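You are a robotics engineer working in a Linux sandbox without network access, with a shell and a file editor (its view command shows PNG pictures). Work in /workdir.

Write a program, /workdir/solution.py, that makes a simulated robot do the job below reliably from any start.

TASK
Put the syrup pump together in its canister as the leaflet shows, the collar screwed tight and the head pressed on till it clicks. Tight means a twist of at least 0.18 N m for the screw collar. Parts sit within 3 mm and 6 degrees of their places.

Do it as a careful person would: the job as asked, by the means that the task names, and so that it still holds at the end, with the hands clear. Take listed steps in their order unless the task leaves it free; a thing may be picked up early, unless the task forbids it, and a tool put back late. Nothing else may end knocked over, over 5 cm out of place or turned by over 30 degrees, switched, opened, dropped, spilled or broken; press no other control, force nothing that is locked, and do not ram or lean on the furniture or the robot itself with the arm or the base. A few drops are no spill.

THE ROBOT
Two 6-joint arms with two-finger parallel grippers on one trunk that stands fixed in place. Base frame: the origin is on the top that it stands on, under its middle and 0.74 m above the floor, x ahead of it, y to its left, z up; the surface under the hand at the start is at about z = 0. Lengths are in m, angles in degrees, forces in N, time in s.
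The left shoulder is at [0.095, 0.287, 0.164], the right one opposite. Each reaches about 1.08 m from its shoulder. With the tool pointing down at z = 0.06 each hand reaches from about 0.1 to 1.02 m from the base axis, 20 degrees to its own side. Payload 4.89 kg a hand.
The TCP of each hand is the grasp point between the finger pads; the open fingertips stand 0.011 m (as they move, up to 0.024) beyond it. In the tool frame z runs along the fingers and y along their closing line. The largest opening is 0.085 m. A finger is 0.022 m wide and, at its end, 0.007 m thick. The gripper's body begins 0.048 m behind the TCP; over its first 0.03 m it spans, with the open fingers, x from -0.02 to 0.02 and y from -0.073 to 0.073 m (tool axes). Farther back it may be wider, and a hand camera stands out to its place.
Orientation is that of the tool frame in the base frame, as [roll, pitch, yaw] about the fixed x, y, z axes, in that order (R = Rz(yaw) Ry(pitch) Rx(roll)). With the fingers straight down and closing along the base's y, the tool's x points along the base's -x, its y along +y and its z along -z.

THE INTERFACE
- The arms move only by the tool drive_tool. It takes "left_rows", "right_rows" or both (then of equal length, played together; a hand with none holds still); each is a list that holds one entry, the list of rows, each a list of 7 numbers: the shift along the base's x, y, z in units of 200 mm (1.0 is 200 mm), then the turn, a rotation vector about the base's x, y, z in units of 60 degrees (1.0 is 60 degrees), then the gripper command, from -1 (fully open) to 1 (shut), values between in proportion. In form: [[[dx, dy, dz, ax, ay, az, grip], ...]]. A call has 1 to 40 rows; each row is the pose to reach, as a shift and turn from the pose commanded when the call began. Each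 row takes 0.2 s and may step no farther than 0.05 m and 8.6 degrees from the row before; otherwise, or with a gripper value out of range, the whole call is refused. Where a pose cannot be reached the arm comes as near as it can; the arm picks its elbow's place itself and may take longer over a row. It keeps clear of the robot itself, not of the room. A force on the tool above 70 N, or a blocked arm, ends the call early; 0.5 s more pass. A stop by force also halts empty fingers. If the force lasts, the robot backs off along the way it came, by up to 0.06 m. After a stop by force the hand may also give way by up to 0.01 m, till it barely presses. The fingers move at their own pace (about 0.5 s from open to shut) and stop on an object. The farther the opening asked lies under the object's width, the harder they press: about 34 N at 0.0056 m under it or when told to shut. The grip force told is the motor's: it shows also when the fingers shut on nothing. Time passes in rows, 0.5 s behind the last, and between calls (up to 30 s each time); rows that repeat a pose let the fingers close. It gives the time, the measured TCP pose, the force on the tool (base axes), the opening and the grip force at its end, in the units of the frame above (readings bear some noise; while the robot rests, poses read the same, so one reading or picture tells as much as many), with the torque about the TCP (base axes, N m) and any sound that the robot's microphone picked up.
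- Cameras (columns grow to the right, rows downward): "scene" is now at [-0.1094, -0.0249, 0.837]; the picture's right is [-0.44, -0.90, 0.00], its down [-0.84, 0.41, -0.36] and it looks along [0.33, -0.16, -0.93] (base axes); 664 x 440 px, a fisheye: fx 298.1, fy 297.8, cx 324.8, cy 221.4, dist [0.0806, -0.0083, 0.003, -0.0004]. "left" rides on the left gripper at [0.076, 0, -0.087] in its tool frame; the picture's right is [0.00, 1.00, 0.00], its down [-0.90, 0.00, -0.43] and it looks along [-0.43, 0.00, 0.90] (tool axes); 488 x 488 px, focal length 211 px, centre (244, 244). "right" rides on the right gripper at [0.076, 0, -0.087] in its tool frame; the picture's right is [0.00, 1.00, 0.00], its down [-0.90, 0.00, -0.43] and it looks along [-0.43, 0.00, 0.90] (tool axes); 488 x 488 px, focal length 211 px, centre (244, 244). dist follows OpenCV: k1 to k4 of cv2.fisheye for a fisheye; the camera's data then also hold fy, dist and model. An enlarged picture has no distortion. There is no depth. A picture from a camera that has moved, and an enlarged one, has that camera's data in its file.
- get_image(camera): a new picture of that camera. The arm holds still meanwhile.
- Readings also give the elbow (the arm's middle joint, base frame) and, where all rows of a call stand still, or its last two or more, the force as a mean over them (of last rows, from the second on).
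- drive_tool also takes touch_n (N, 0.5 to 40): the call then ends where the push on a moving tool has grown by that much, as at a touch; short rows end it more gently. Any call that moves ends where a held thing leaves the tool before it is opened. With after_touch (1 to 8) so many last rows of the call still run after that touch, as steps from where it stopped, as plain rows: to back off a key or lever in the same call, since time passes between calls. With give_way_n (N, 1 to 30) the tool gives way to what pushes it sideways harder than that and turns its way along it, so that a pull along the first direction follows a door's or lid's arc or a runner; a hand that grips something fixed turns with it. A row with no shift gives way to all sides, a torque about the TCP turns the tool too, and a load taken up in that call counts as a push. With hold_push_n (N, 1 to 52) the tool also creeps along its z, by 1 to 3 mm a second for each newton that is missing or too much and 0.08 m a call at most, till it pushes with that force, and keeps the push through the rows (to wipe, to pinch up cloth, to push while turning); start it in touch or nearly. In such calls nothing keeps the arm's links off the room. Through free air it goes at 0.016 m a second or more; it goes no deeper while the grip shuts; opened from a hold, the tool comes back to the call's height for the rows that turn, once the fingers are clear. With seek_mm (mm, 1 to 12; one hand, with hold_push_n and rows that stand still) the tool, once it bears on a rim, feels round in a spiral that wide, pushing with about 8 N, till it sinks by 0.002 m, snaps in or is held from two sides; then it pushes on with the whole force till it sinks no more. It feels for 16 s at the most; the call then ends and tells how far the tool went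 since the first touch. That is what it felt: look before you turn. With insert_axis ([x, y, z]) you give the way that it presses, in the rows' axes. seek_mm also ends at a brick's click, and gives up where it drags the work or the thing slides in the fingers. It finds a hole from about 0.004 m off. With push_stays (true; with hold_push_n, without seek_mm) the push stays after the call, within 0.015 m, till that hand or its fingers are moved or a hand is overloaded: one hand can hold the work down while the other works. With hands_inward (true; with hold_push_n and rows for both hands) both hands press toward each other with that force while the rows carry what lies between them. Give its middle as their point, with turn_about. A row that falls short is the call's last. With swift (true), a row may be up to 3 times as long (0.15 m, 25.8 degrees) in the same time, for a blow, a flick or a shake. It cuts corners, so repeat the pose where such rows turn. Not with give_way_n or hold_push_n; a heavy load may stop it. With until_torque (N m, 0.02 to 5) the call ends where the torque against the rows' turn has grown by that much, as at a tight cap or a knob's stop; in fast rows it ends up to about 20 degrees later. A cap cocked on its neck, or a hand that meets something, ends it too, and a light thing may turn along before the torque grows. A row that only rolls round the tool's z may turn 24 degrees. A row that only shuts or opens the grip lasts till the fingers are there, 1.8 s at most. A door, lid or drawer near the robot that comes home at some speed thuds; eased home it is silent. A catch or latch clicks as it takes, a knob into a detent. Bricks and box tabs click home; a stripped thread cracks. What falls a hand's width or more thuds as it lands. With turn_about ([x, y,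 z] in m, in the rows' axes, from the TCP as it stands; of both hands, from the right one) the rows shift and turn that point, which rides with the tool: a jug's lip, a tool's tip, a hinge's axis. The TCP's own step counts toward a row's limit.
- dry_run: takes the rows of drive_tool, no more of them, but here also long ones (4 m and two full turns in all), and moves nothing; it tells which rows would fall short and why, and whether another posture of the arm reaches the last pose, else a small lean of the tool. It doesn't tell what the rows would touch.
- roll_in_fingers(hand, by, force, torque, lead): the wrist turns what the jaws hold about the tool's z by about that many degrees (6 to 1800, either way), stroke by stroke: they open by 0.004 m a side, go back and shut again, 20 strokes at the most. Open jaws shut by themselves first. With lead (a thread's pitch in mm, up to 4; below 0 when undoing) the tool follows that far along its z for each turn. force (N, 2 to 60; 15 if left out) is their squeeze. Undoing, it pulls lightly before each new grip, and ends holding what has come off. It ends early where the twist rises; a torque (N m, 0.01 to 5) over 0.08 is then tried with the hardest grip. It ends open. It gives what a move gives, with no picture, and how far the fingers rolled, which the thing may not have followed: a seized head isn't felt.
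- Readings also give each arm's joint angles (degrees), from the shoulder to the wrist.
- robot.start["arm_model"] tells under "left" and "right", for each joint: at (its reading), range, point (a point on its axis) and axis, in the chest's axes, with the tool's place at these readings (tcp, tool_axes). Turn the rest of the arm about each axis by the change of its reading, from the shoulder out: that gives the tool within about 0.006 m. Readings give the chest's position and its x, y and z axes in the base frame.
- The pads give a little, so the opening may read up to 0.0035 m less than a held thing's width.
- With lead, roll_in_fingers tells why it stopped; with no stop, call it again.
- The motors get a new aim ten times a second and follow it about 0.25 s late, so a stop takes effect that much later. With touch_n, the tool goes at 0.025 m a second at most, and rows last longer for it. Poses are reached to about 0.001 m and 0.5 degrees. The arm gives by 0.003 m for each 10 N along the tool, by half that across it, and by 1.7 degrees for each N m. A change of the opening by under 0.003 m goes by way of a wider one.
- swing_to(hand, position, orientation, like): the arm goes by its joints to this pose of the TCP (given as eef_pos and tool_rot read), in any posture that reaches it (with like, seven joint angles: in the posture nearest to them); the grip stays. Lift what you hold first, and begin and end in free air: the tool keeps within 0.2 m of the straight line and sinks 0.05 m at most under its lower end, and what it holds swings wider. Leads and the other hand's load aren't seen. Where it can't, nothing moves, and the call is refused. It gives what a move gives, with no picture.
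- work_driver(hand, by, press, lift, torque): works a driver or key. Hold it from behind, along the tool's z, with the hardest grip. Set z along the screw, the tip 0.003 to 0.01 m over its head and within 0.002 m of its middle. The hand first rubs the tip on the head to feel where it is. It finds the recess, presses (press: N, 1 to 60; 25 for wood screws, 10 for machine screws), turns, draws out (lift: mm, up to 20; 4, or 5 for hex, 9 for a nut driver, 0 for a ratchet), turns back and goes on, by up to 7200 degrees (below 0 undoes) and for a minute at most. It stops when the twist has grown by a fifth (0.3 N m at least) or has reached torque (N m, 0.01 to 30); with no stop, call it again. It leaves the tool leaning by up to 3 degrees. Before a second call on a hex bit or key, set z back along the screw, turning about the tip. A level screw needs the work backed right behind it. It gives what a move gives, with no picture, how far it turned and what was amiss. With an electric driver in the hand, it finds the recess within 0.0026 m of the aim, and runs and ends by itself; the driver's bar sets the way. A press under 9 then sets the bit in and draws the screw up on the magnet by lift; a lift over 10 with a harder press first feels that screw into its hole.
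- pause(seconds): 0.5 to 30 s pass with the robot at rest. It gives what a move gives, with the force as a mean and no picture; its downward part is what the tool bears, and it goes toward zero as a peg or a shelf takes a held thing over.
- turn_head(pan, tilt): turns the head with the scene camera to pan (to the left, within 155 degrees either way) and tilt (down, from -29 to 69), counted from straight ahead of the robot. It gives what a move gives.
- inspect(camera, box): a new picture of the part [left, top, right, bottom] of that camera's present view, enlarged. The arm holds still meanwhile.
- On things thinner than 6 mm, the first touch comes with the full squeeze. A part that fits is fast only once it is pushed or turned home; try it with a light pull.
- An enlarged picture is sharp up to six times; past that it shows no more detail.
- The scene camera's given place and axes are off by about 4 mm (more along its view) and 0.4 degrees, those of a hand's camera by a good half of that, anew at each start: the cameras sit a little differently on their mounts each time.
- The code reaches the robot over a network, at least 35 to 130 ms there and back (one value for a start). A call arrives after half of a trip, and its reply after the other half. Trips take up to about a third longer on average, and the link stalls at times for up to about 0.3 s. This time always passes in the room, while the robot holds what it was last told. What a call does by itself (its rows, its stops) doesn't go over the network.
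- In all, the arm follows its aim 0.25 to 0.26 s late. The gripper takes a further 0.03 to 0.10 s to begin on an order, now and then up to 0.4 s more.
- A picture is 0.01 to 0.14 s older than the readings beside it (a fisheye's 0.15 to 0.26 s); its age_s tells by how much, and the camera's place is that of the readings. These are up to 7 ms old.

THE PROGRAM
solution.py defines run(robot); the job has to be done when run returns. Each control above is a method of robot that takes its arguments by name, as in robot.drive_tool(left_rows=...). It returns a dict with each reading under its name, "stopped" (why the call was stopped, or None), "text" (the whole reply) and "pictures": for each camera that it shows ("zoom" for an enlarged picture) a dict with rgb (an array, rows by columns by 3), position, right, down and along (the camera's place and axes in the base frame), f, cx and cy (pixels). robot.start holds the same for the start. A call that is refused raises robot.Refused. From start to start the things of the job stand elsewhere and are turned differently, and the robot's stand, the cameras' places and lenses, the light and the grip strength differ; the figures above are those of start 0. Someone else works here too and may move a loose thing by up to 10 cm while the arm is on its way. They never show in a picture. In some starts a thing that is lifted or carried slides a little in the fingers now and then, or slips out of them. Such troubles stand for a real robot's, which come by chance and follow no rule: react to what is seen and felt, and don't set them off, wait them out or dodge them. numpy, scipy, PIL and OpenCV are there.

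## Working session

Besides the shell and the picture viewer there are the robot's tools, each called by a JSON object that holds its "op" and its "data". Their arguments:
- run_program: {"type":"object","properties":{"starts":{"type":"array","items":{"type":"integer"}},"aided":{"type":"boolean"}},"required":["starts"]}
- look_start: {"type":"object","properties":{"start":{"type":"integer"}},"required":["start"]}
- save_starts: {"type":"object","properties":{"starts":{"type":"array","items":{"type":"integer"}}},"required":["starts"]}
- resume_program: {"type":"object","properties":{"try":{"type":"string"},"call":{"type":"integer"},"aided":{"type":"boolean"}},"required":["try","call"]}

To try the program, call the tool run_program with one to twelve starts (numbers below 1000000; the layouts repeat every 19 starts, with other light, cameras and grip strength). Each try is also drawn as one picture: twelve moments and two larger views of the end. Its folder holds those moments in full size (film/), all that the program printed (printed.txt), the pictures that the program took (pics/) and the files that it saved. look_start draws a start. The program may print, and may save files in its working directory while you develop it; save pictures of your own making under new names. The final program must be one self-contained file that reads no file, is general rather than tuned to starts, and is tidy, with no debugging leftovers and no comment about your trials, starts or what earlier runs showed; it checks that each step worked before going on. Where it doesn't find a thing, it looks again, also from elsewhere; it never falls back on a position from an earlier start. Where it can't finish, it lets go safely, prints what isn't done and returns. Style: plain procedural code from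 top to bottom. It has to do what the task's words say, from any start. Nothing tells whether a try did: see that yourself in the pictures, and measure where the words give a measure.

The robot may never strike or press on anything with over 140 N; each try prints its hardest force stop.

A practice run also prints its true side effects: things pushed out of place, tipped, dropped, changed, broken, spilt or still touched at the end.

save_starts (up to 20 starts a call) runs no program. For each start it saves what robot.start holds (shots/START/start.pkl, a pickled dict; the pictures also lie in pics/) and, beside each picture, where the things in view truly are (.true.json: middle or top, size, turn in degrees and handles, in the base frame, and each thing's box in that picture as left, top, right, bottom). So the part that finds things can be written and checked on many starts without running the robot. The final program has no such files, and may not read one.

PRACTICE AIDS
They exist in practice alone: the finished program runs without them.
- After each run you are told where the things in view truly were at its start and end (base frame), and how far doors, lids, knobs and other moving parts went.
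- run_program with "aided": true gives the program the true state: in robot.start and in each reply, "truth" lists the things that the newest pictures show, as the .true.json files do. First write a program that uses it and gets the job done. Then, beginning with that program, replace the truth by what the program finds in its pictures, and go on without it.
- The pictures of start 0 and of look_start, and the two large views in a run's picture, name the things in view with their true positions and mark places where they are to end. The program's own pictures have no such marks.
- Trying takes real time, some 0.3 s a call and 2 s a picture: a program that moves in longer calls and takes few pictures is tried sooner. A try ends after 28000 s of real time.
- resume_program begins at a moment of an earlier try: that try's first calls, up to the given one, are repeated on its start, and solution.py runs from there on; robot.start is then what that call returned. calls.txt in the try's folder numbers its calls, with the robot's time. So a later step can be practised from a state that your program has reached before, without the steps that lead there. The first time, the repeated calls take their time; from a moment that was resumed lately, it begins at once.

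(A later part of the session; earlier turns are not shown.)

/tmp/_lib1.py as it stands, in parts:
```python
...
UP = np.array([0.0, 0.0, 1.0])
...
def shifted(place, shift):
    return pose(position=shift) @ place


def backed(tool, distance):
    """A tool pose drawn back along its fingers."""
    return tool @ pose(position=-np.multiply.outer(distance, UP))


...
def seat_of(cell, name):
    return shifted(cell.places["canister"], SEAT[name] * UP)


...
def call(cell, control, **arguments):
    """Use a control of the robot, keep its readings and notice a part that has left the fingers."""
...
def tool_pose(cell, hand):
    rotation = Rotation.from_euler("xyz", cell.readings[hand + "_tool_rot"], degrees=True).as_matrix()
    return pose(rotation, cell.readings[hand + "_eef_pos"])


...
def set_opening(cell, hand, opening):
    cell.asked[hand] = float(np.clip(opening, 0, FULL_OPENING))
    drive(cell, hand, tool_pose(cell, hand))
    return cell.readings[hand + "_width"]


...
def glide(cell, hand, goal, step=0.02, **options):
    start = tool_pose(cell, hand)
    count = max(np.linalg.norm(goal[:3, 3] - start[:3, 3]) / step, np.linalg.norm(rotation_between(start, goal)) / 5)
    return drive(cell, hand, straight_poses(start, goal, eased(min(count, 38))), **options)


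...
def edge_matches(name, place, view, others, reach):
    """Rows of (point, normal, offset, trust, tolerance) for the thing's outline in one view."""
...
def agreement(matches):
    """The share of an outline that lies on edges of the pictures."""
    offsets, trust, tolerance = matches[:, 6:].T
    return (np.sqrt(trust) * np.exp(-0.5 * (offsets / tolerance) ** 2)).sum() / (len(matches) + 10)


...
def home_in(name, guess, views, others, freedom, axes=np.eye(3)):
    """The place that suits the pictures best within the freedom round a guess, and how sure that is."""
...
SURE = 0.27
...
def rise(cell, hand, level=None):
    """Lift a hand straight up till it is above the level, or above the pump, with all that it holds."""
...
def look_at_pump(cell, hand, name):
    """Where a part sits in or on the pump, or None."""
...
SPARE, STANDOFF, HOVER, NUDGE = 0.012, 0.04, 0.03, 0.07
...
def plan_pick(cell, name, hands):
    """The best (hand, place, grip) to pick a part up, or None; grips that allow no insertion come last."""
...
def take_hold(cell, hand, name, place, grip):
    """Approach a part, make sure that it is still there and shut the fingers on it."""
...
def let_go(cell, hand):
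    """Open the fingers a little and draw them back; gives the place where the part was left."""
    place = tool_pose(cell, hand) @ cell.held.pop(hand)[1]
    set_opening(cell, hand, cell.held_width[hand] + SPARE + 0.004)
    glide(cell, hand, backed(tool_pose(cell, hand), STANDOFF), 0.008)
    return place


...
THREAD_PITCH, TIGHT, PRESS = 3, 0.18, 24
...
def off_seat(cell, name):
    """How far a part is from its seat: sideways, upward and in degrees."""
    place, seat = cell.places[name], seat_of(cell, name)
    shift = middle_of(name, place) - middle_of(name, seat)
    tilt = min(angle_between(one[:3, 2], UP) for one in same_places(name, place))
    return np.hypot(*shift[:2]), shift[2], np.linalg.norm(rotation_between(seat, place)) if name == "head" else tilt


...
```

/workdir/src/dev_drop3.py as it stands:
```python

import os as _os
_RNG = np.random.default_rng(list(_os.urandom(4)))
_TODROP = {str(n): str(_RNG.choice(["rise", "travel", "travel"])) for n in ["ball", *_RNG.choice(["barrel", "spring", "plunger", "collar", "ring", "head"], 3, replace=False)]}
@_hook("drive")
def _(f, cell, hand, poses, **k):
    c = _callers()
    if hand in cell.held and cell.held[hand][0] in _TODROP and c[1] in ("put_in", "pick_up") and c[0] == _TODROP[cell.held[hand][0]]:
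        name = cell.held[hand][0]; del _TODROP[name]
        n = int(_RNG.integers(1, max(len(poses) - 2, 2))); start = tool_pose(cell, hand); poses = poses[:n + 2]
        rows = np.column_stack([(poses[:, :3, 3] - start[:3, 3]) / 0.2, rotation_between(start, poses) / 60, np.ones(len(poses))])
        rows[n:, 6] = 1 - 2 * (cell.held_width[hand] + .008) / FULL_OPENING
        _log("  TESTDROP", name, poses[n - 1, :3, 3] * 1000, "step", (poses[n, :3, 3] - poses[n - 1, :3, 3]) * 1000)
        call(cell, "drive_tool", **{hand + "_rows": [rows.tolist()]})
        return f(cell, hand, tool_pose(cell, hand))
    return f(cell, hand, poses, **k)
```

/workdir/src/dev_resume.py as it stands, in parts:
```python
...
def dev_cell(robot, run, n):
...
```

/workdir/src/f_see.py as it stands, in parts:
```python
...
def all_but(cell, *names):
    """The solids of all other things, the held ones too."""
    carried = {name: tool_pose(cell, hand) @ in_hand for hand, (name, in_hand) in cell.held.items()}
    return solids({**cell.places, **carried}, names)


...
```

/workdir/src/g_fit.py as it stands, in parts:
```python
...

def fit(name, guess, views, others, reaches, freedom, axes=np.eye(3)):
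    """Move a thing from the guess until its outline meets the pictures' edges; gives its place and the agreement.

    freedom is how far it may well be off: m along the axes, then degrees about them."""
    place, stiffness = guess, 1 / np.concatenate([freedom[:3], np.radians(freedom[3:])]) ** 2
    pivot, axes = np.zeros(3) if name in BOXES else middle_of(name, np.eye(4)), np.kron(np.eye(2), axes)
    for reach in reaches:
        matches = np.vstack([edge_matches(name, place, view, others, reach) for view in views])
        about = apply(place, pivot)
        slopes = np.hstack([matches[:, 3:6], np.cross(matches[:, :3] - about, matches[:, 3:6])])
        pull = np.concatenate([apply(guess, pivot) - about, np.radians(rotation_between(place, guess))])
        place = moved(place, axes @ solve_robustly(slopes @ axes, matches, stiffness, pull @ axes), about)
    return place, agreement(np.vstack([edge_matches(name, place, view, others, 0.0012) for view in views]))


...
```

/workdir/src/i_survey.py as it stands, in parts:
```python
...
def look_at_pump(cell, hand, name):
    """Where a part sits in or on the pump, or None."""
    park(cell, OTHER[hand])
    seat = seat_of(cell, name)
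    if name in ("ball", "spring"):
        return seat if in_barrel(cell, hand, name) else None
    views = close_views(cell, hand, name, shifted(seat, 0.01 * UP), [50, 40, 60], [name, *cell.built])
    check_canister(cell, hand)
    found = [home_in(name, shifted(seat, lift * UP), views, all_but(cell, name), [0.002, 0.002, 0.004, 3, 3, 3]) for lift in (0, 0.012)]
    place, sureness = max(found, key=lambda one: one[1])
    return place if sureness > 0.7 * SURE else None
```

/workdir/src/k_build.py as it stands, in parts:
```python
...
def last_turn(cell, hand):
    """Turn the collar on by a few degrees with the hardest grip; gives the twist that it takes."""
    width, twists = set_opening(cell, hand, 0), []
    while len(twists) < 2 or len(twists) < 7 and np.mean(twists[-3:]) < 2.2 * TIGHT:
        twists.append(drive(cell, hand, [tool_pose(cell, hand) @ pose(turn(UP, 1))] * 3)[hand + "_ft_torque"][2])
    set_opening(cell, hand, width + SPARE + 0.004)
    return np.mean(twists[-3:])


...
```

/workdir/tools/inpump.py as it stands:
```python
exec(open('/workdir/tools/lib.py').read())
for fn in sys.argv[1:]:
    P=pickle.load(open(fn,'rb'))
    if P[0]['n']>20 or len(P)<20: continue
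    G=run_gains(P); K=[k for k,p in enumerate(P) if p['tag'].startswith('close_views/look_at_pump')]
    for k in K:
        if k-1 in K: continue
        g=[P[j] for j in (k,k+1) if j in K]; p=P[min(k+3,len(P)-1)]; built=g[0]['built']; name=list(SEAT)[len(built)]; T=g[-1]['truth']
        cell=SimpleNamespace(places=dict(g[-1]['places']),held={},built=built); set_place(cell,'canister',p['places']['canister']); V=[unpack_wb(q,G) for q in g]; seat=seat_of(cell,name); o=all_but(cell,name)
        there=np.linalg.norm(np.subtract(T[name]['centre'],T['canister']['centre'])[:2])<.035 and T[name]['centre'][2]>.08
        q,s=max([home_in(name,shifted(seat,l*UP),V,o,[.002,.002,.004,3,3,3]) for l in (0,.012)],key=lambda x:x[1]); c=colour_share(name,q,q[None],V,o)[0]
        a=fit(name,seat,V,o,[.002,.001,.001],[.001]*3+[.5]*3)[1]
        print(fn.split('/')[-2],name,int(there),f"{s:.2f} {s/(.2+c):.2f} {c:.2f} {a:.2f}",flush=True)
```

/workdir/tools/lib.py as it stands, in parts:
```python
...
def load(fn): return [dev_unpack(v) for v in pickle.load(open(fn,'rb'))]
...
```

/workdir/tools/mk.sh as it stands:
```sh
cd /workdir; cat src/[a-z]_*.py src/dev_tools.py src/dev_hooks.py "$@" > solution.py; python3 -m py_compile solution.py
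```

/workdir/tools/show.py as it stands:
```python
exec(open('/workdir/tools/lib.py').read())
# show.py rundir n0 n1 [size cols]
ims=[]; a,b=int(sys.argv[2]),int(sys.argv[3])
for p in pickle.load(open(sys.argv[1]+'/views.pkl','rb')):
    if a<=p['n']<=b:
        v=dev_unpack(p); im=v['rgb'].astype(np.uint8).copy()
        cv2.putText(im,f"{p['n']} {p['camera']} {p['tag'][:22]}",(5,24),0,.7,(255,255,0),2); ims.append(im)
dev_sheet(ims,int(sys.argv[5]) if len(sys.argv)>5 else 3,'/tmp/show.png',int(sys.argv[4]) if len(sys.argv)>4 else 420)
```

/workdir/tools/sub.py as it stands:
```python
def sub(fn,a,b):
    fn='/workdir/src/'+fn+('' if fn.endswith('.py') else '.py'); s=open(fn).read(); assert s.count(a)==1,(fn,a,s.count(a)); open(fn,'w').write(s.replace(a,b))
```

```bash
cd /workdir && cat > /tmp/e.py <<'E'
exec(open('tools/sub.py').read())
sub('g_fit','''def fit(name, guess''','''def agreement_at(name, place, views, others):
    return agreement(np.vstack([edge_matches(name, place, view, others, 0.0012) for view in views]))


def fit(name, guess''')
sub('g_fit','''    return place, agreement(np.vstack([edge_matches(name, place, view, others, 0.0012) for view in views]))
''','''    return place, agreement_at(name, place, views, others)
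''')
sub('i_survey','''    found = [home_in(name, shifted(seat, lift * UP), views, all_but(cell, name), [0.002, 0.002, 0.004, 3, 3, 3]) for lift in (0, 0.012)]
    place, sureness = max(found, key=lambda one: one[1])
    return place if sureness > 0.7 * SURE else None
''','''    others = all_but(cell, name)
    found = [home_in(name, shifted(seat, lift * UP), views, others, [0.002, 0.002, 0.004, 3, 3, 3]) for lift in (0, 0.012)]
    place = max(found, key=lambda one: one[1])[0]
    return place if agreement_at(name, place, views, others) > 0.38 else None
''')
sub('k_build','''    while len(twists) < 2 or len(twists) < 7 and np.mean(twists[-3:]) < 2.2 * TIGHT:
''','''    while len(twists) < (3 if max(twists, default=0) > 2 * TIGHT else 6):
''')
sub('k_build','return np.mean(twists[-3:])','return max(twists)')
E
python /tmp/e.py; grep "plunger 1 0.1" /tmp/inpump.txt; tac runs/037_start49/log.txt | sed '/put_in$/q' | tac | grep -E "load|home_in|press|lowered|snap" | cut -c1-150; grep "label" runs/037_start49/log.txt | tail -1 | cut -c1-150
```

```text
019_start11 plunger 1 0.10 0.23 0.23 0.22
019_start11 plunger 1 0.11 0.23 0.30 0.24
019_start11 plunger 1 0.10 0.21 0.28 0.20
019_start11 plunger 1 0.12 0.25 0.29 0.26
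019_start11 plunger 1 0.12 0.24 0.28 0.22
019_start11 plunger 1 0.11 0.28 0.21 0.24
 711  1300     load ['lower_in'] head 2 at [336.9 -47.4 256.3] tilt 1.6 err [-0.1 -0.4 -1.7] ttilt 2 dyaw 0.7
 720  1314     lowered True [313.3 -31.6 204.9] [0.7, 0.0, 0.9]
 722  1314     load ['press_on'] head 2 at [334.2 -51.7 219.5] tilt 0.3 err [ 0.2 -0.7 -1.5] ttilt 1 dyaw 0.1
 722  1314     go_to_see False ['watch_load', 'press_on']
 722  1314     go_to_see False ['watch_load', 'press_on']
 726  1325     load ['press_on'] head 4 at [334.2 -51.7 219.4] tilt 0.2 err [ 0.2 -0.7 -1.6] ttilt 1 dyaw 0.1
 728  1331     press [0.3252, -0.0147, 0.207] [0.5, 0.6, 4.0]
 729  1332     press [0.3259, -0.0152, 0.2062] [-0.7, 0.0, 6.2]
 730  1333     press [0.3256, -0.0148, 0.2056] [0.1, 0.3, 8.4]
 731  1334     press [0.3255, -0.0147, 0.2044] [0.3, 0.9, 9.2]
 732  1334     press [0.3255, -0.0148, 0.2027] [-0.1, 0.0, 9.6]
 733  1335   ! ['press'] ['heard: snap']
 733  1335     press [0.3261, -0.015, 0.2007] [-1.1, 1.1, 7.4]
 734  1336     press [0.3259, -0.0149, 0.2003] [0.2, 0.7, 11.0]
 735  1337     press [0.3257, -0.0146, 0.2] [-0.2, 0.0, 14.4]
 746  1360     home_in head 0.71 at [335.  -49.8 210.3] tilt 2.5 err [ 1.   0.2 -0.7] ttilt 1 dyaw 0.1
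 746  1360     home_in head 0.71 at [335.  -49.8 210.3] tilt 2.6 err [ 1.   0.2 -0.7] ttilt 1 dyaw -0.0
 683  1258     label at [313.3 -30.2  70.5] tilt 0.0 err [ 0.3  0.8 -1.5] ttilt 0 dyaw -0.0
```

```bash
cd /workdir && sed -i 's/for n in \["ball", \*_RNG.choice(\["barrel", /for n in [*_RNG.choice(["ball", "barrel", /; s/"head"\], 3, replace/"head"], 4, replace/' src/dev_drop3.py && grep TODROP src/dev_drop3.py | head -1 && bash tools/mk.sh src/dev_drop3.py
```

```text
_TODROP = {str(n): str(_RNG.choice(["rise", "travel", "travel"])) for n in [*_RNG.choice(["ball", "barrel", "spring", "plunger", "collar", "ring", "head"], 4, replace=False)]}
```

{"op": "run_program", "data": {"starts": [47,52,53,54,55,56], "aided": true}}

```text
start 47: the program ran to its end; ended at 915 s after 567 calls; force stops 0; side effects: none; picture: runs/038_start47/film.png
truly, at the start (base frame, m): syrup canister middle [0.378, -0.051, 0.072], turned 135.0 degrees; pump barrel middle [0.249, 0.262, 0.023], turned 5.0 degrees; valve ball middle [0.318, 0.147, 0.027], turned -88.0 degrees; steel spring middle [0.237, 0.032, 0.021], turned -63.0 degrees; pump plunger middle [0.333, 0.188, 0.046], turned -164.0 degrees; portion ring middle [0.432, -0.414, 0.015], turned -126.0 degrees; screw collar middle [0.339, -0.219, 0.017], turned 124.0 degrees; pump head middle [0.388, -0.534, 0.018], turned -6.0 degrees; leaflet middle [0.631, -0.131, 0.133], turned -89.0 degrees; parts board middle [0.356, 0.208, 0.042], turned -88.0 degrees; parts board middle [0.341, -0.411, 0.017], turned -75.0 degrees
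truly, at the end (base frame, m): syrup canister middle [0.378, -0.051, 0.072], turned 135.0 degrees; pump barrel middle [0.196, -0.137, 0.065], turned 120.0 degrees; valve ball middle [0.318, 0.147, 0.027], turned -88.0 degrees; steel spring middle [0.237, 0.032, 0.021], turned -63.0 degrees; pump plunger middle [0.364, 0.144, 0.017], turned -15.0 degrees; portion ring middle [0.432, -0.414, 0.015], turned -126.0 degrees; screw collar middle [0.339, -0.219, 0.017], turned 124.0 degrees; pump head middle [0.388, -0.534, 0.018], turned -6.0 degrees; parts board middle [0.341, -0.411, 0.017], turned -75.0 degrees
Trouble: the barrel slipped out of the fingers.
Trouble: the barrel is not where it was.
Trouble: the barrel did not go in.
Trouble: the barrel is not where it was.
Trouble: the barrel was not found.
Trouble: the barrel is not where it was.
Trouble: the barrel is not where it was.
Trouble: the barrel is not where it was.
Giving up, as the step failed again and again. Not done: barrel, ball, spring, plunger, collar, ring, head.

start 52: the program ran to its end; ended at 1235 s after 624 calls; force stops 0; side effects: none; picture: runs/038_start52/film.png
truly, at the start (base frame, m): syrup canister middle [0.374, -0.066, 0.072], turned 128.0 degrees; pump barrel middle [0.318, 0.275, 0.023], turned -127.0 degrees; steel spring middle [0.208, 0.163, 0.029], turned -59.0 degrees; pump plunger middle [0.23, 0.091, 0.038], turned -82.0 degrees; portion ring middle [0.359, -0.194, 0.007], turned 22.0 degrees; screw collar middle [0.305, -0.29, 0.025], turned 44.0 degrees; pump head middle [0.216, -0.227, 0.015], turned 129.0 degrees; leaflet middle [0.625, -0.062, 0.133], turned -87.0 degrees; parts board middle [0.317, 0.264, 0.042], turned -86.0 degrees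; parts board middle [0.302, -0.351, 0.017], turned -107.0 degrees
truly, at the end (base frame, m): syrup canister middle [0.373, -0.066, 0.072], turned 127.0 degrees; pump barrel middle [0.373, -0.066, 0.093], turned -98.0 degrees; pump plunger middle [0.373, -0.066, 0.172], turned -70.0 degrees; portion ring middle [0.374, -0.066, 0.169], turned -156.0 degrees; screw collar middle [0.373, -0.066, 0.146], turned 65.0 degrees; pump head middle [0.397, -0.048, 0.212], turned 127.0 degrees
Trouble: the barrel slipped out of the fingers.
Trouble: the ball slipped out of the fingers.
Trouble: the collar slipped out of the fingers.
The collar is tightened to 0.63 N m.
Trouble: the ring slipped out of the fingers.
The pump is put together; its head sits 0.7 mm and 1.3 degrees off.

start 53: the program ran to its end; ended at 1377 s after 697 calls; force stops 0; side effects: none; picture: runs/038_start53/film.png
truly, at the start (base frame, m): syrup canister middle [0.294, -0.075, 0.072], turned -174.0 degrees; pump barrel middle [0.233, 0.303, 0.022], turned -13.0 degrees; steel spring middle [0.301, 0.335, 0.029], turned 28.0 degrees; pump plunger middle [0.227, 0.213, 0.046], turned -61.0 degrees; portion ring middle [0.307, 0.056, 0.007], turned -28.0 degrees; screw collar middle [0.431, -0.342, 0.022], turned 3.0 degrees; leaflet middle [0.602, -0.026, 0.133], turned -95.0 degrees; parts board middle [0.299, -0.329, 0.017], turned -93.0 degrees; parts board middle [0.326, 0.239, 0.042], turned -103.0 degrees
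truly, at the end (base frame, m): syrup canister middle [0.294, -0.076, 0.072], turned -174.0 degrees; pump plunger middle [0.294, -0.076, 0.172], turned 114.0 degrees; portion ring middle [0.294, -0.076, 0.169], turned -28.0 degrees; screw collar middle [0.294, -0.076, 0.146], turned -165.0 degrees; pump head middle [0.291, -0.048, 0.212], turned -173.0 degrees
Trouble: the barrel slipped out of the fingers.
Trouble: the spring slipped out of the fingers.
Trouble: the plunger slipped out of the fingers.
The collar is tightened to 0.44 N m.
Trouble: the head slipped out of the fingers.
The pump is put together; its head sits 0.2 mm and 1.8 degrees off.

start 54: the program ran to its end; ended at 1348 s after 697 calls; force stops 0; side effects: none; picture: runs/038_start54/film.png
truly, at the start (base frame, m): syrup canister middle [0.388, -0.126, 0.072], turned 42.0 degrees; pump barrel middle [0.397, 0.237, 0.022], turned -170.0 degrees; steel spring middle [0.261, -0.045, 0.021], turned 57.0 degrees; pump plunger middle [0.331, 0.101, 0.046], turned 25.0 degrees; portion ring middle [0.482, -0.311, 0.007], turned -4.0 degrees; screw collar middle [0.223, -0.289, 0.017], turned 168.0 degrees; leaflet middle [0.618, -0.16, 0.133], turned -92.0 degrees; parts board middle [0.305, -0.469, 0.017], turned -102.0 degrees; parts board middle [0.322, 0.148, 0.042], turned -79.0 degrees
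truly, at the end (base frame, m): syrup canister middle [0.388, -0.127, 0.072], turned 39.0 degrees; pump barrel middle [0.388, -0.127, 0.093], turned -81.0 degrees; pump plunger middle [0.388, -0.126, 0.172], turned -26.0 degrees; portion ring middle [0.388, -0.126, 0.169], turned -51.0 degrees; screw collar middle [0.388, -0.127, 0.146], turned -28.0 degrees; pump head middle [0.406, -0.149, 0.212], turned 39.0 degrees; parts board middle [0.305, -0.469, 0.017], turned -102.0 degrees
Trouble: the spring slipped out of the fingers.
Trouble: the plunger slipped out of the fingers.
The collar is tightened to 0.82 N m.
Trouble: the ring slipped out of the fingers.
Trouble: the head slipped out of the fingers.
The pump is put together; its head sits 0.5 mm and 0.6 degrees off.

start 55: the program ran to its end; ended at 1259 s after 677 calls; force stops 0; side effects: none; picture: runs/038_start55/film.png
truly, at the start (base frame, m): syrup canister middle [0.333, -0.05, 0.072], turned -90.0 degrees; pump barrel middle [0.348, 0.069, 0.015], turned 138.0 degrees; steel spring middle [0.444, 0.28, 0.029], turned -38.0 degrees; pump plunger middle [0.233, 0.032, 0.038], turned -130.0 degrees; portion ring middle [0.267, -0.198, 0.007], turned -48.0 degrees; screw collar middle [0.459, -0.141, 0.017], turned -169.0 degrees; pump head middle [0.365, -0.494, 0.023], turned -10.0 degrees; leaflet middle [0.614, -0.035, 0.133], turned -92.0 degrees; parts board middle [0.296, -0.366, 0.017], turned -102.0 degrees; parts board middle [0.344, 0.233, 0.042], turned -83.0 degrees
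truly, at the end (base frame, m): syrup canister middle [0.333, -0.05, 0.072], turned -92.0 degrees; pump barrel middle [0.333, -0.05, 0.093], turned 74.0 degrees; steel spring middle [0.332, -0.05, 0.113], turned -158.0 degrees; pump plunger middle [0.331, -0.05, 0.172], turned -79.0 degrees; portion ring middle [0.332, -0.05, 0.169], turned 29.0 degrees; screw collar middle [0.333, -0.05, 0.146], turned 9.0 degrees; pump head middle [0.301, -0.049, 0.211], turned -92.0 degrees
Trouble: the barrel slipped out of the fingers.
Trouble: the ball slipped out of the fingers.
The collar is tightened to 0.65 N m.
Trouble: the ring slipped out of the fingers.
Trouble: the head slipped out of the fingers.
The pump is put together; its head sits 3.3 mm and 4.0 degrees off.

start 56: the program ran to its end; ended at 1283 s after 710 calls; force stops 0; side effects: none; picture: runs/038_start56/film.png
truly, at the start (base frame, m): syrup canister middle [0.246, -0.057, 0.072], turned 129.0 degrees; pump barrel middle [0.548, 0.341, 0.015], turned 33.0 degrees; valve ball middle [0.319, 0.179, 0.027], turned -91.0 degrees; steel spring middle [0.442, 0.027, 0.021], turned -47.0 degrees; pump plunger middle [0.458, 0.183, 0.046], turned -77.0 degrees; portion ring middle [0.207, -0.301, 0.015], turned 89.0 degrees; screw collar middle [0.397, -0.105, 0.017], turned 32.0 degrees; pump head middle [0.34, -0.274, 0.023], turned -164.0 degrees; leaflet middle [0.613, -0.018, 0.133], turned -86.0 degrees; parts board middle [0.36, 0.238, 0.042], turned -91.0 degrees; parts board middle [0.322, -0.297, 0.017], turned -84.0 degrees
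truly, at the end (base frame, m): syrup canister middle [0.246, -0.057, 0.072], turned 129.0 degrees; pump barrel middle [0.246, -0.057, 0.093], turned -165.0 degrees; steel spring middle [0.247, -0.057, 0.113], turned 164.0 degrees; pump plunger middle [0.246, -0.058, 0.172], turned -76.0 degrees; portion ring middle [0.246, -0.057, 0.169], turned -108.0 degrees; screw collar middle [0.246, -0.057, 0.146], turned -111.0 degrees; pump head middle [0.269, -0.039, 0.212], turned 129.0 degrees
Trouble: the ball slipped out of the fingers.
Trouble: the spring slipped out of the fingers.
Trouble: the plunger slipped out of the fingers.
The collar is tightened to 0.56 N m.
Trouble: the head is not where it was.
Trouble: the head slipped out of the fingers.
The pump is put together; its head sits 0.5 mm and 1.0 degrees off.
```

```bash
cd /workdir; grep -l crack runs/0[23]*/log.txt; grep -E "barrel|TESTDROP|lowered|plan|shut" runs/038_start47/log.txt | grep -v "build_in\|pick_up b\|look_at_pump\|home_in" | cut -c1-135 | sed -n 6,42p; echo; tac runs/038_start55/log.txt | sed '/pick_up head$/q' | tac | grep -E "plan|load \[|home_in|press \[|lowered|snap|lower_in|hand_over" | grep -v check_can | cut -c1-150
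```

```text
  94   156     find_at ['take_hold'] barrel 0.66 at [248.8 261.6  22.3] tilt 85.2 err [-0.2 -0.4 -0.7] ttilt 85
  97   163     shut 0.0289 34.7 [0.6, 0.9, -0.4]
  99   167   TESTDROP barrel [368.7 196.9 223.7] step [ 16.  -19.2   7.9]
 101   170   TROUBLE the barrel slipped out of the fingers ['put_in', 'travel', 'drive', 'call']
 133   192     find_between ['survey'] barrel 0.61 at [379.4 213.2  23.6] tilt 85.6 err [ 1.4 -1.8  0.6] ttilt 85
 139   216     plan ('left', -75, 8.5)
 144   231     find_at ['locate'] barrel 0.58 at [378.3 213.9  21.9] tilt 85.1 err [ 0.3 -1.1 -1.1] ttilt 85
 144   231     find_between ['locate'] barrel 0.58 at [378.3 213.9  21.9] tilt 85.1 err [ 0.3 -1.1 -1.1] ttilt 85
 145   231     plan ('left', -75, 4.5)
 148   237     find_at ['take_hold'] barrel 0.55 at [378.1 214.1  22.1] tilt 85.1 err [ 0.1 -0.9 -0.9] ttilt 85
 150   242     shut 0.0286 34.6 [-0.4, -0.4, 0.7]
 156   258     load ['hand_over'] barrel 2 at [400.5   0.4 361.2] tilt 45.3 err [ 0.5  0.4 -1.8] ttilt 45
 160   270     find_at ['take_hold'] barrel 0.28 at [405.6   0.1 365.7] tilt 50.3 err [5.6 0.1 2.7] ttilt 45
 160   270   TROUBLE the barrel is not where it was ['hand_over', 'take_hold']
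 196   315     load ['hand_over'] barrel 2 at [399.9   0.8 357.2] tilt 45.6 err [ 0.9  0.8 -0.8] ttilt 46
 200   326     find_at ['take_hold'] barrel 0.34 at [400.   -0.8 357.5] tilt 45.6 err [ 1.   0.2 -0.5] ttilt 46
 212   339     shut 0.0282 34.9 [-1.5, 0.3, 1.0]
 224   357     load ['lower_in'] barrel 2 at [378.9 -51.6 238. ] tilt 0.4 err [-1.1 -0.6 -1. ] ttilt 0
 230   388     lowered False [378.7 -50.9  35.1] [-3.4, 2.2, 1.9]
 240   400     load ['lower_in'] barrel 2 at [377.1 -53.1 237. ] tilt 1.5 err [-0.9 -0.1 -1. ] ttilt 1
 248   426     lowered False [377.  -51.1  35.3] [0.0, -0.1, 0.7]
 254   445   TROUBLE the barrel did not go in ['put_in']
 286   472     find_at ['survey'] barrel 0.26 at [ 196.5 -136.6   64.2] tilt 0.7 err [ 0.5  0.4 -0.8] ttilt 0
 286   472     find_between ['survey'] barrel 0.00 None
 318   516     find_between ['survey'] barrel 0.21 at [280.5 604.6  30.7] tilt 113.8 err [ 84.5 741.6 -34.3] ttilt 0
 324   543     plan ('left', 90, 3.0)
 329   556     find_at ['locate'] barrel 0.08 at [285.2 603.7  31.1] tilt 132.0 err [ 89.2 740.7 -33.9] ttilt 0
 329   556     find_between ['locate'] barrel 0.22 at [227.1 567.9   8.1] tilt 104.4 err [ 31.1 704.9 -56.9] ttilt 0
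 330   556     plan ('left', -60, 8.0)
 333   565     find_at ['take_hold'] barrel 0.17 at [219.4 573.9   9.3] tilt 123.5 err [ 23.4 710.9 -55.7] ttilt 0
 333   565   TROUBLE the barrel is not where it was ['pick_up', 'take_hold']
 364   590     find_at ['survey'] barrel 0.19 at [223.  560.2   5.8] tilt 88.4 err [ 27.  697.2 -59.2] ttilt 0
 364   590     find_between ['survey'] barrel 0.00 None
 396   634     find_between ['survey'] barrel 0.00 None
 402   659   TROUBLE the barrel was not found ['pick_up']
 434   687     find_between ['survey'] barrel 0.26 at [254.9 555.1  16.8] tilt 81.7 err [ 58.9 692.1 -48.2] ttilt 0
 466   733     find_between ['survey'] barrel 0.18 at [216.5 554.3  16.4] tilt 75.2 err [ 20.5 691.3 -48.6] ttilt 0

 619  1159     plan ('right', 0, 0.0)
 625  1171     plan ('right', 0, 0.0)
 642  1202     fit ['lower_in', 'put_in'] plunger 0.64 at [333.4 -50.8 170.8] tilt 0.1 err [ 0.4 -0.8 -1.2] ttilt 0 moved [ 1.  -0.7 -0.2]
 644  1202     load ['lower_in'] head 2 at [303.2 -49.7 254. ] tilt 0.2 err [-0.8  0.3 -1. ] ttilt 1 dyaw -0.0
 649  1212   ! ['lower_in'] ["stopped in row 8 (right hand): the force on the tool changed by as much as was asked; the commanded pose now lies on the
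 649  1212     lowered True [332.6 -51.  204.8] [-0.5, 0.8, -0.1]
 651  1212     load ['press_on'] head 2 at [303.6 -49.8 219.4] tilt 0.2 err [-0.4  0.2 -1.6] ttilt 1 dyaw -0.0
 654  1220     load ['press_on'] head 4 at [303.5 -49.8 219.5] tilt 0.2 err [-0.5  0.2 -1.5] ttilt 1 dyaw 0.0
 656  1226     press [0.3345, -0.0506, 0.2394] [-1.4, -0.2, 0.3]
 657  1227     press [0.3345, -0.0505, 0.2392] [-1.3, 0.6, 2.6]
 658  1227     press [0.3343, -0.0504, 0.2383] [-1.4, 0.5, 5.3]
 659  1228     press [0.3344, -0.0499, 0.2372] [-1.4, -0.6, 7.5]
 660  1229     press [0.3345, -0.0503, 0.2367] [-1.5, 1.0, 9.4]
 661  1230     press [0.3347, -0.0501, 0.2362] [-1.2, -0.4, 11.2]
 662  1230     press [0.3339, -0.0496, 0.2339] [-0.4, -0.1, 8.7]
 663  1231   ! ['press'] ['heard: snap']
 663  1231     press [0.3345, -0.0499, 0.2329] [-2.5, 0.1, 7.4]
 664  1232     press [0.3342, -0.0504, 0.2322] [-1.4, 0.1, 9.3]
 665  1233     press [0.3342, -0.0507, 0.232] [-0.8, 0.7, 13.9]
 675  1253     home_in head 0.57 at [300.1 -48.7 210.3] tilt 3.0 err [-0.9  0.3 -0.7] ttilt 3 dyaw 0.6
 675  1253     home_in head 0.58 at [300.1 -48.7 210.3] tilt 4.0 err [-0.9  0.3 -0.7] ttilt 3 dyaw 0.4
```

```bash
cd /workdir && cat > tools/ends.py <<'E'
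import pickle,glob,sys,numpy as np
for fn in sorted(sum((glob.glob(f'/workdir/runs/{a}_*/views.pkl') for a in sys.argv[1:]),[])):
    P=pickle.load(open(fn,'rb')); T=P[-1].get('truth') if P else None
    if not T or 'head' not in T or T['head']['centre'][2]<.2: continue
    c=T['canister']; a=np.radians(c['yaw']-90); u=np.array([np.cos(a),np.sin(a)]); R=np.array([u,[-u[1],u[0]]])
    o=lambda n:(R@np.subtract(T[n]['centre'],c['centre'])[:2]*1000-[29*(n=='head'),0]).round(1).tolist()
    print(fn.split('/')[-2],*[f"{n[:2]} {o(n)} t{T[n]['tilt']}" for n in ('head','plunger')],'yaw',(T['head']['yaw']-c['yaw']+180)%360-180)
E
python tools/ends.py 025 026 030 037 038; python - <<'E'
import pickle
P=pickle.load(open('runs/038_start55/views.pkl','rb'))
for p in P[-12::3]+P[-1:]: print(p['n'],*[(n[:3],p['truth'][n]['centre'],p['truth'][n]['tilt']) for n in ('canister','barrel','spring','plunger','ring','head')])
E
python tools/show.py runs/038_start55 650 675 330 5
```

```text
025_start26 he [1.3, -0.3] t0 pl [1.0, 0.1] t0 yaw 0.0
025_start37 he [1.0, -1.1] t1 pl [0.8, -0.6] t0 yaw 0.0
026_start19 he [-0.4, -0.5] t0 pl [-0.2, -1.0] t0 yaw 0.0
026_start22 he [-0.9, -0.5] t1 pl [0.0, 0.0] t0 yaw 0.0
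030_start40 he [0.2, -0.1] t0 pl [-0.4, 0.9] t0 yaw -1.0
030_start41 he [0.4, 0.1] t1 pl [0.0, 0.0] t0 yaw 0.0
030_start42 he [-0.2, -0.9] t1 pl [0.0, 0.0] t0 yaw -1.0
030_start44 he [0.7, -0.1] t1 pl [0.0, 0.0] t0 yaw 0.0
030_start45 he [0.6, 0.7] t1 pl [1.0, 0.2] t0 yaw 0.0
037_start46 he [-0.2, 0.7] t1 pl [0.0, 0.0] t0 yaw 1.0
037_start48 he [0.6, -0.2] t0 pl [0.0, 0.0] t0 yaw 0.0
037_start49 he [-0.7, 0.9] t1 pl [-0.7, 0.7] t0 yaw 2.0
037_start51 he [-0.7, -0.4] t0 pl [0.0, 0.0] t0 yaw 0.0
038_start52 he [1.0, -0.1] t1 pl [0.0, 0.0] t0 yaw 0.0
038_start53 he [-0.8, 0.1] t1 pl [0.0, 0.0] t0 yaw 1.0
038_start54 he [-0.6, 0.1] t1 pl [-0.8, 0.6] t0 yaw 0.0
038_start55 he [3.0, 0.1] t3 pl [2.0, 0.1] t3 yaw 0.0
038_start56 he [0.2, -0.5] t1 pl [-0.6, -0.8] t0 yaw 0.0
640 ('can', [0.333, -0.05, 0.072], 0) ('bar', [0.333, -0.05, 0.093], 0) ('spr', [0.332, -0.05, 0.113], 0) ('plu', [0.333, -0.05, 0.172], 0) ('rin', [0.332, -0.05, 0.169], 180) ('hea', [0.304, -0.05, 0.255], 1)
643 ('can', [0.333, -0.05, 0.072], 0) ('bar', [0.333, -0.05, 0.093], 0) ('spr', [0.332, -0.05, 0.113], 0) ('plu', [0.333, -0.05, 0.172], 0) ('rin', [0.332, -0.05, 0.169], 180) ('hea', [0.304, -0.05, 0.255], 1)
651 ('can', [0.333, -0.05, 0.072], 0) ('bar', [0.333, -0.05, 0.093], 0) ('spr', [0.332, -0.05, 0.113], 0) ('plu', [0.333, -0.051, 0.173], 1) ('rin', [0.333, -0.051, 0.169], 180) ('hea', [0.304, -0.05, 0.221], 1)
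671 ('can', [0.333, -0.05, 0.072], 0) ('bar', [0.333, -0.05, 0.093], 0) ('spr', [0.332, -0.05, 0.113], 0) ('plu', [0.331, -0.05, 0.172], 3) ('rin', [0.332, -0.05, 0.169], 180) ('hea', [0.301, -0.049, 0.211], 3)
675 ('can', [0.333, -0.05, 0.072], 0) ('bar', [0.333, -0.05, 0.093], 0) ('spr', [0.332, -0.05, 0.113], 0) ('plu', [0.331, -0.05, 0.172], 3) ('rin', [0.332, -0.05, 0.169], 180) ('hea', [0.301, -0.049, 0.211], 3)
```

View /tmp/show.png

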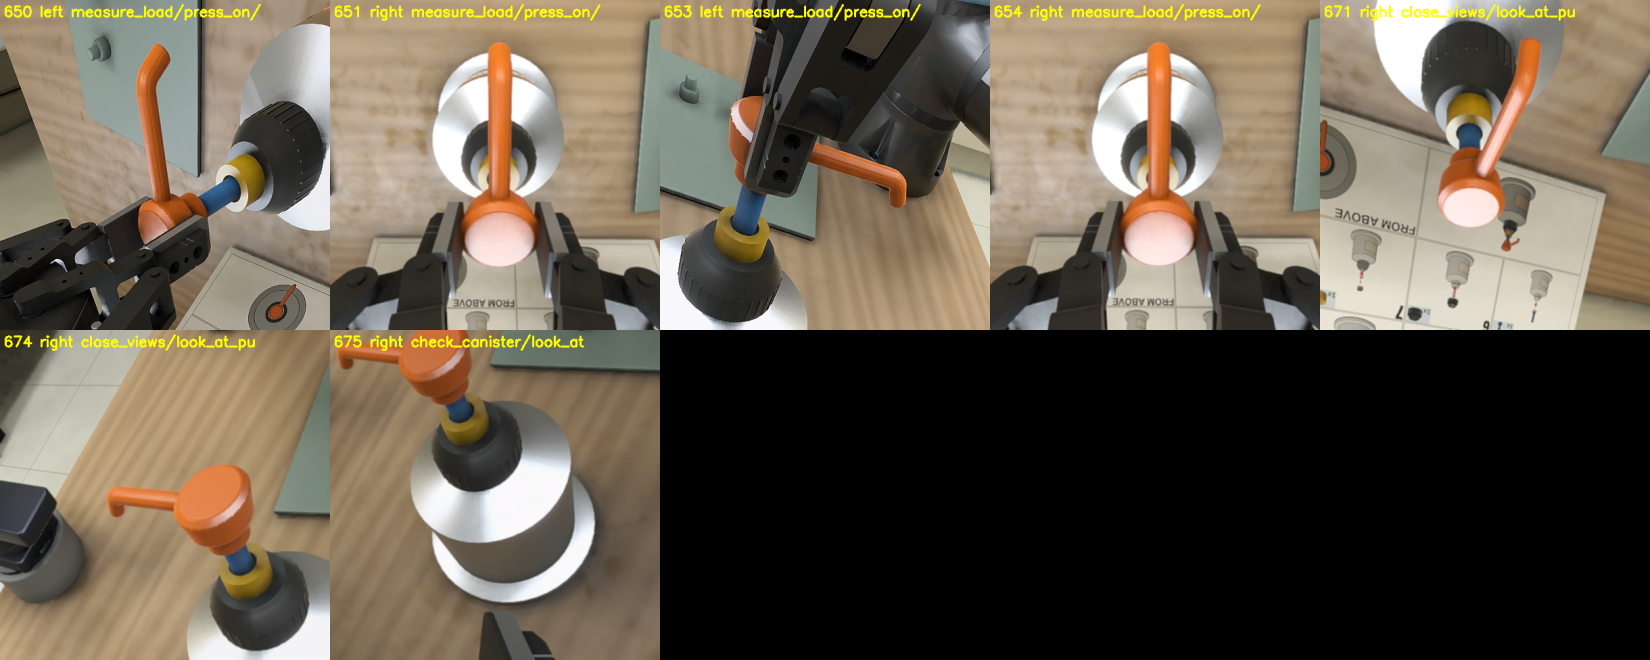

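```bash
cd /workdir && cat > /tmp/r2.py <<'E'
def tr(cell, tag):
    call(cell, "get_image", camera="right"); T = _S["truth"]; print(tag, *[(n[:3], T[n]["centre"], T[n]["tilt"], T[n]["yaw"]) for n in ("plunger", "head")])
def dev_main(robot):
    cell = dev_cell(robot, "038_start55", 665)
    tr(cell, "held")
    hand = "right"
    cell.held.pop(hand); set_opening(cell, hand, .052); tr(cell, "opened")
    call(cell, "pause", seconds=5); tr(cell, "5 s")
    glide(cell, hand, backed(tool_pose(cell, hand), STANDOFF), 0.008); tr(cell, "back")
    for k in range(2):
        rise(cell, hand, .25)
        cell.places["head"] = look_at_pump(cell, hand, "head"); print(off_seat(cell, "head")); tr(cell, "looked")
        hand, place, grip = plan_pick(cell, "head", [hand])
        take_hold(cell, hand, "head", place, grip); tr(cell, "gripped")
        glide(cell, hand, seat_of(cell, "head") @ np.linalg.inv(cell.held[hand][1]), 0.001); tr(cell, "straight"); print(cell.readings[hand + "_force"])
        cell.places["head"] = let_go(cell, hand); tr(cell, "let go")
        call(cell, "pause", seconds=20); tr(cell, "20 s")
E
bash tools/mk.sh src/dev_resume.py /tmp/r2.py
```

```text
(no output)
```

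{"op": "resume_program", "data": {"try": "038_start55", "call": 665, "aided": true}}

```text
start 55: the program ran to its end; ended at 1351 s after 60 calls; force stops 0; side effects: none; picture: runs/039_start55/film.png
truly, at the start (base frame, m): syrup canister middle [0.333, -0.05, 0.072], turned -90.0 degrees; pump barrel middle [0.348, 0.069, 0.015], turned 138.0 degrees; steel spring middle [0.444, 0.28, 0.029], turned -38.0 degrees; pump plunger middle [0.233, 0.032, 0.038], turned -130.0 degrees; portion ring middle [0.267, -0.198, 0.007], turned -48.0 degrees; screw collar middle [0.459, -0.141, 0.017], turned -169.0 degrees; pump head middle [0.365, -0.494, 0.023], turned -10.0 degrees; leaflet middle [0.614, -0.035, 0.133], turned -92.0 degrees; parts board middle [0.296, -0.366, 0.017], turned -102.0 degrees; parts board middle [0.344, 0.233, 0.042], turned -83.0 degrees
truly, at the end (base frame, m): syrup canister middle [0.333, -0.05, 0.072], turned -92.0 degrees; pump plunger middle [0.333, -0.05, 0.172], turned -79.0 degrees; portion ring middle [0.332, -0.05, 0.169], turned 29.0 degrees; screw collar middle [0.333, -0.05, 0.146], turned 9.0 degrees; pump head middle [0.303, -0.049, 0.212], turned -92.0 degrees; leaflet middle [0.614, -0.035, 0.133], turned -92.0 degrees; parts board middle [0.344, 0.233, 0.042], turned -83.0 degrees; parts board middle [0.296, -0.366, 0.017], turned -102.0 degrees
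held ('plu', [0.334, -0.051, 0.172], 1, -79.0) ('hea', [0.305, -0.05, 0.212], 1, -92.0)
opened ('plu', [0.331, -0.05, 0.172], 3, -79.0) ('hea', [0.301, -0.049, 0.211], 3, -92.0)
5 s ('plu', [0.331, -0.05, 0.172], 3, -79.0) ('hea', [0.301, -0.049, 0.211], 3, -92.0)
back ('plu', [0.331, -0.05, 0.172], 3, -79.0) ('hea', [0.301, -0.049, 0.211], 3, -92.0)
(np.float64(0.003247112998540237), np.float64(0.00012660023578511814), np.float64(3.9159530077032625))
looked ('plu', [0.331, -0.05, 0.172], 3, -79.0) ('hea', [0.301, -0.049, 0.211], 3, -92.0)
gripped ('plu', [0.332, -0.05, 0.172], 3, -79.0) ('hea', [0.301, -0.048, 0.211], 4, -92.0)
straight ('plu', [0.332, -0.05, 0.172], 1, -79.0) ('hea', [0.304, -0.049, 0.212], 1, -92.0)
[0.3, 0.2, -0.1]
let go ('plu', [0.332, -0.05, 0.172], 0, -79.0) ('hea', [0.303, -0.049, 0.212], 1, -92.0)
20 s ('plu', [0.332, -0.05, 0.172], 0, -79.0) ('hea', [0.303, -0.049, 0.212], 1, -92.0)
(np.float64(0.0007190389189147935), np.float64(-0.00019110254500959156), np.float64(1.7240733423607628))
looked ('plu', [0.332, -0.05, 0.172], 0, -79.0) ('hea', [0.303, -0.049, 0.212], 1, -92.0)
gripped ('plu', [0.332, -0.05, 0.172], 0, -79.0) ('hea', [0.303, -0.048, 0.212], 1, -92.0)
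straight ('plu', [0.333, -0.049, 0.172], 2, -79.0) ('hea', [0.305, -0.048, 0.213], 1, -92.0)
[0.0, -1.1, 0.2]
let go ('plu', [0.333, -0.05, 0.172], 0, -79.0) ('hea', [0.303, -0.049, 0.212], 2, -92.0)
20 s ('plu', [0.333, -0.05, 0.172], 0, -79.0) ('hea', [0.303, -0.049, 0.212], 2, -92.0)
```

```bash
cd /workdir; ls; wc -l src/*.py
```

```text
__pycache__
old
pics
runs
shots
solution.py
src
start0
tools
    66 src/a_base.py
    94 src/b_solid.py
    89 src/c_shapes.py
   109 src/d_arm.py
    16 src/dev_drop.py
    21 src/dev_drop2.py
    16 src/dev_drop3.py
    94 src/dev_hooks.py
   109 src/dev_phys.py
    21 src/dev_resume.py
    30 src/dev_tools.py
   191 src/e_move.py
   128 src/f_see.py
   114 src/g_fit.py
   249 src/h_find.py
   237 src/i_survey.py
   311 src/j_grip.py
   243 src/k_build.py
  2138 total
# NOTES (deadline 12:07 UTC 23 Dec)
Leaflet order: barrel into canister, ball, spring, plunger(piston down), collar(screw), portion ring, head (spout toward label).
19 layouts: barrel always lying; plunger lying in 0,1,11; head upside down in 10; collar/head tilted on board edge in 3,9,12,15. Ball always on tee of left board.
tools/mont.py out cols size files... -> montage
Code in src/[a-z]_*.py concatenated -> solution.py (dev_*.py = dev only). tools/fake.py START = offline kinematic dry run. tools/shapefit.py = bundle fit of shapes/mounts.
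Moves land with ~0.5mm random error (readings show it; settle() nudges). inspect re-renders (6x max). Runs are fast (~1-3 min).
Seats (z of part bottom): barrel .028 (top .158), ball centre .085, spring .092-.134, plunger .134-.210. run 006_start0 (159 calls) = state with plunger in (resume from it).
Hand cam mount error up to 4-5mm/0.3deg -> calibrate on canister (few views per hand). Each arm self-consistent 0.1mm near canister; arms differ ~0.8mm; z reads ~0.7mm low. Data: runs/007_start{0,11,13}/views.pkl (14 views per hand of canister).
Head: 'heard: snap' at ~13-15N, head bottom z .198 (top .227); plunger doesn't compress; fingers slide on head at ~30N. Ring r12 seat .162-.176. Joint6 range +-175. 011_start0 call 310 = head hovering.
```

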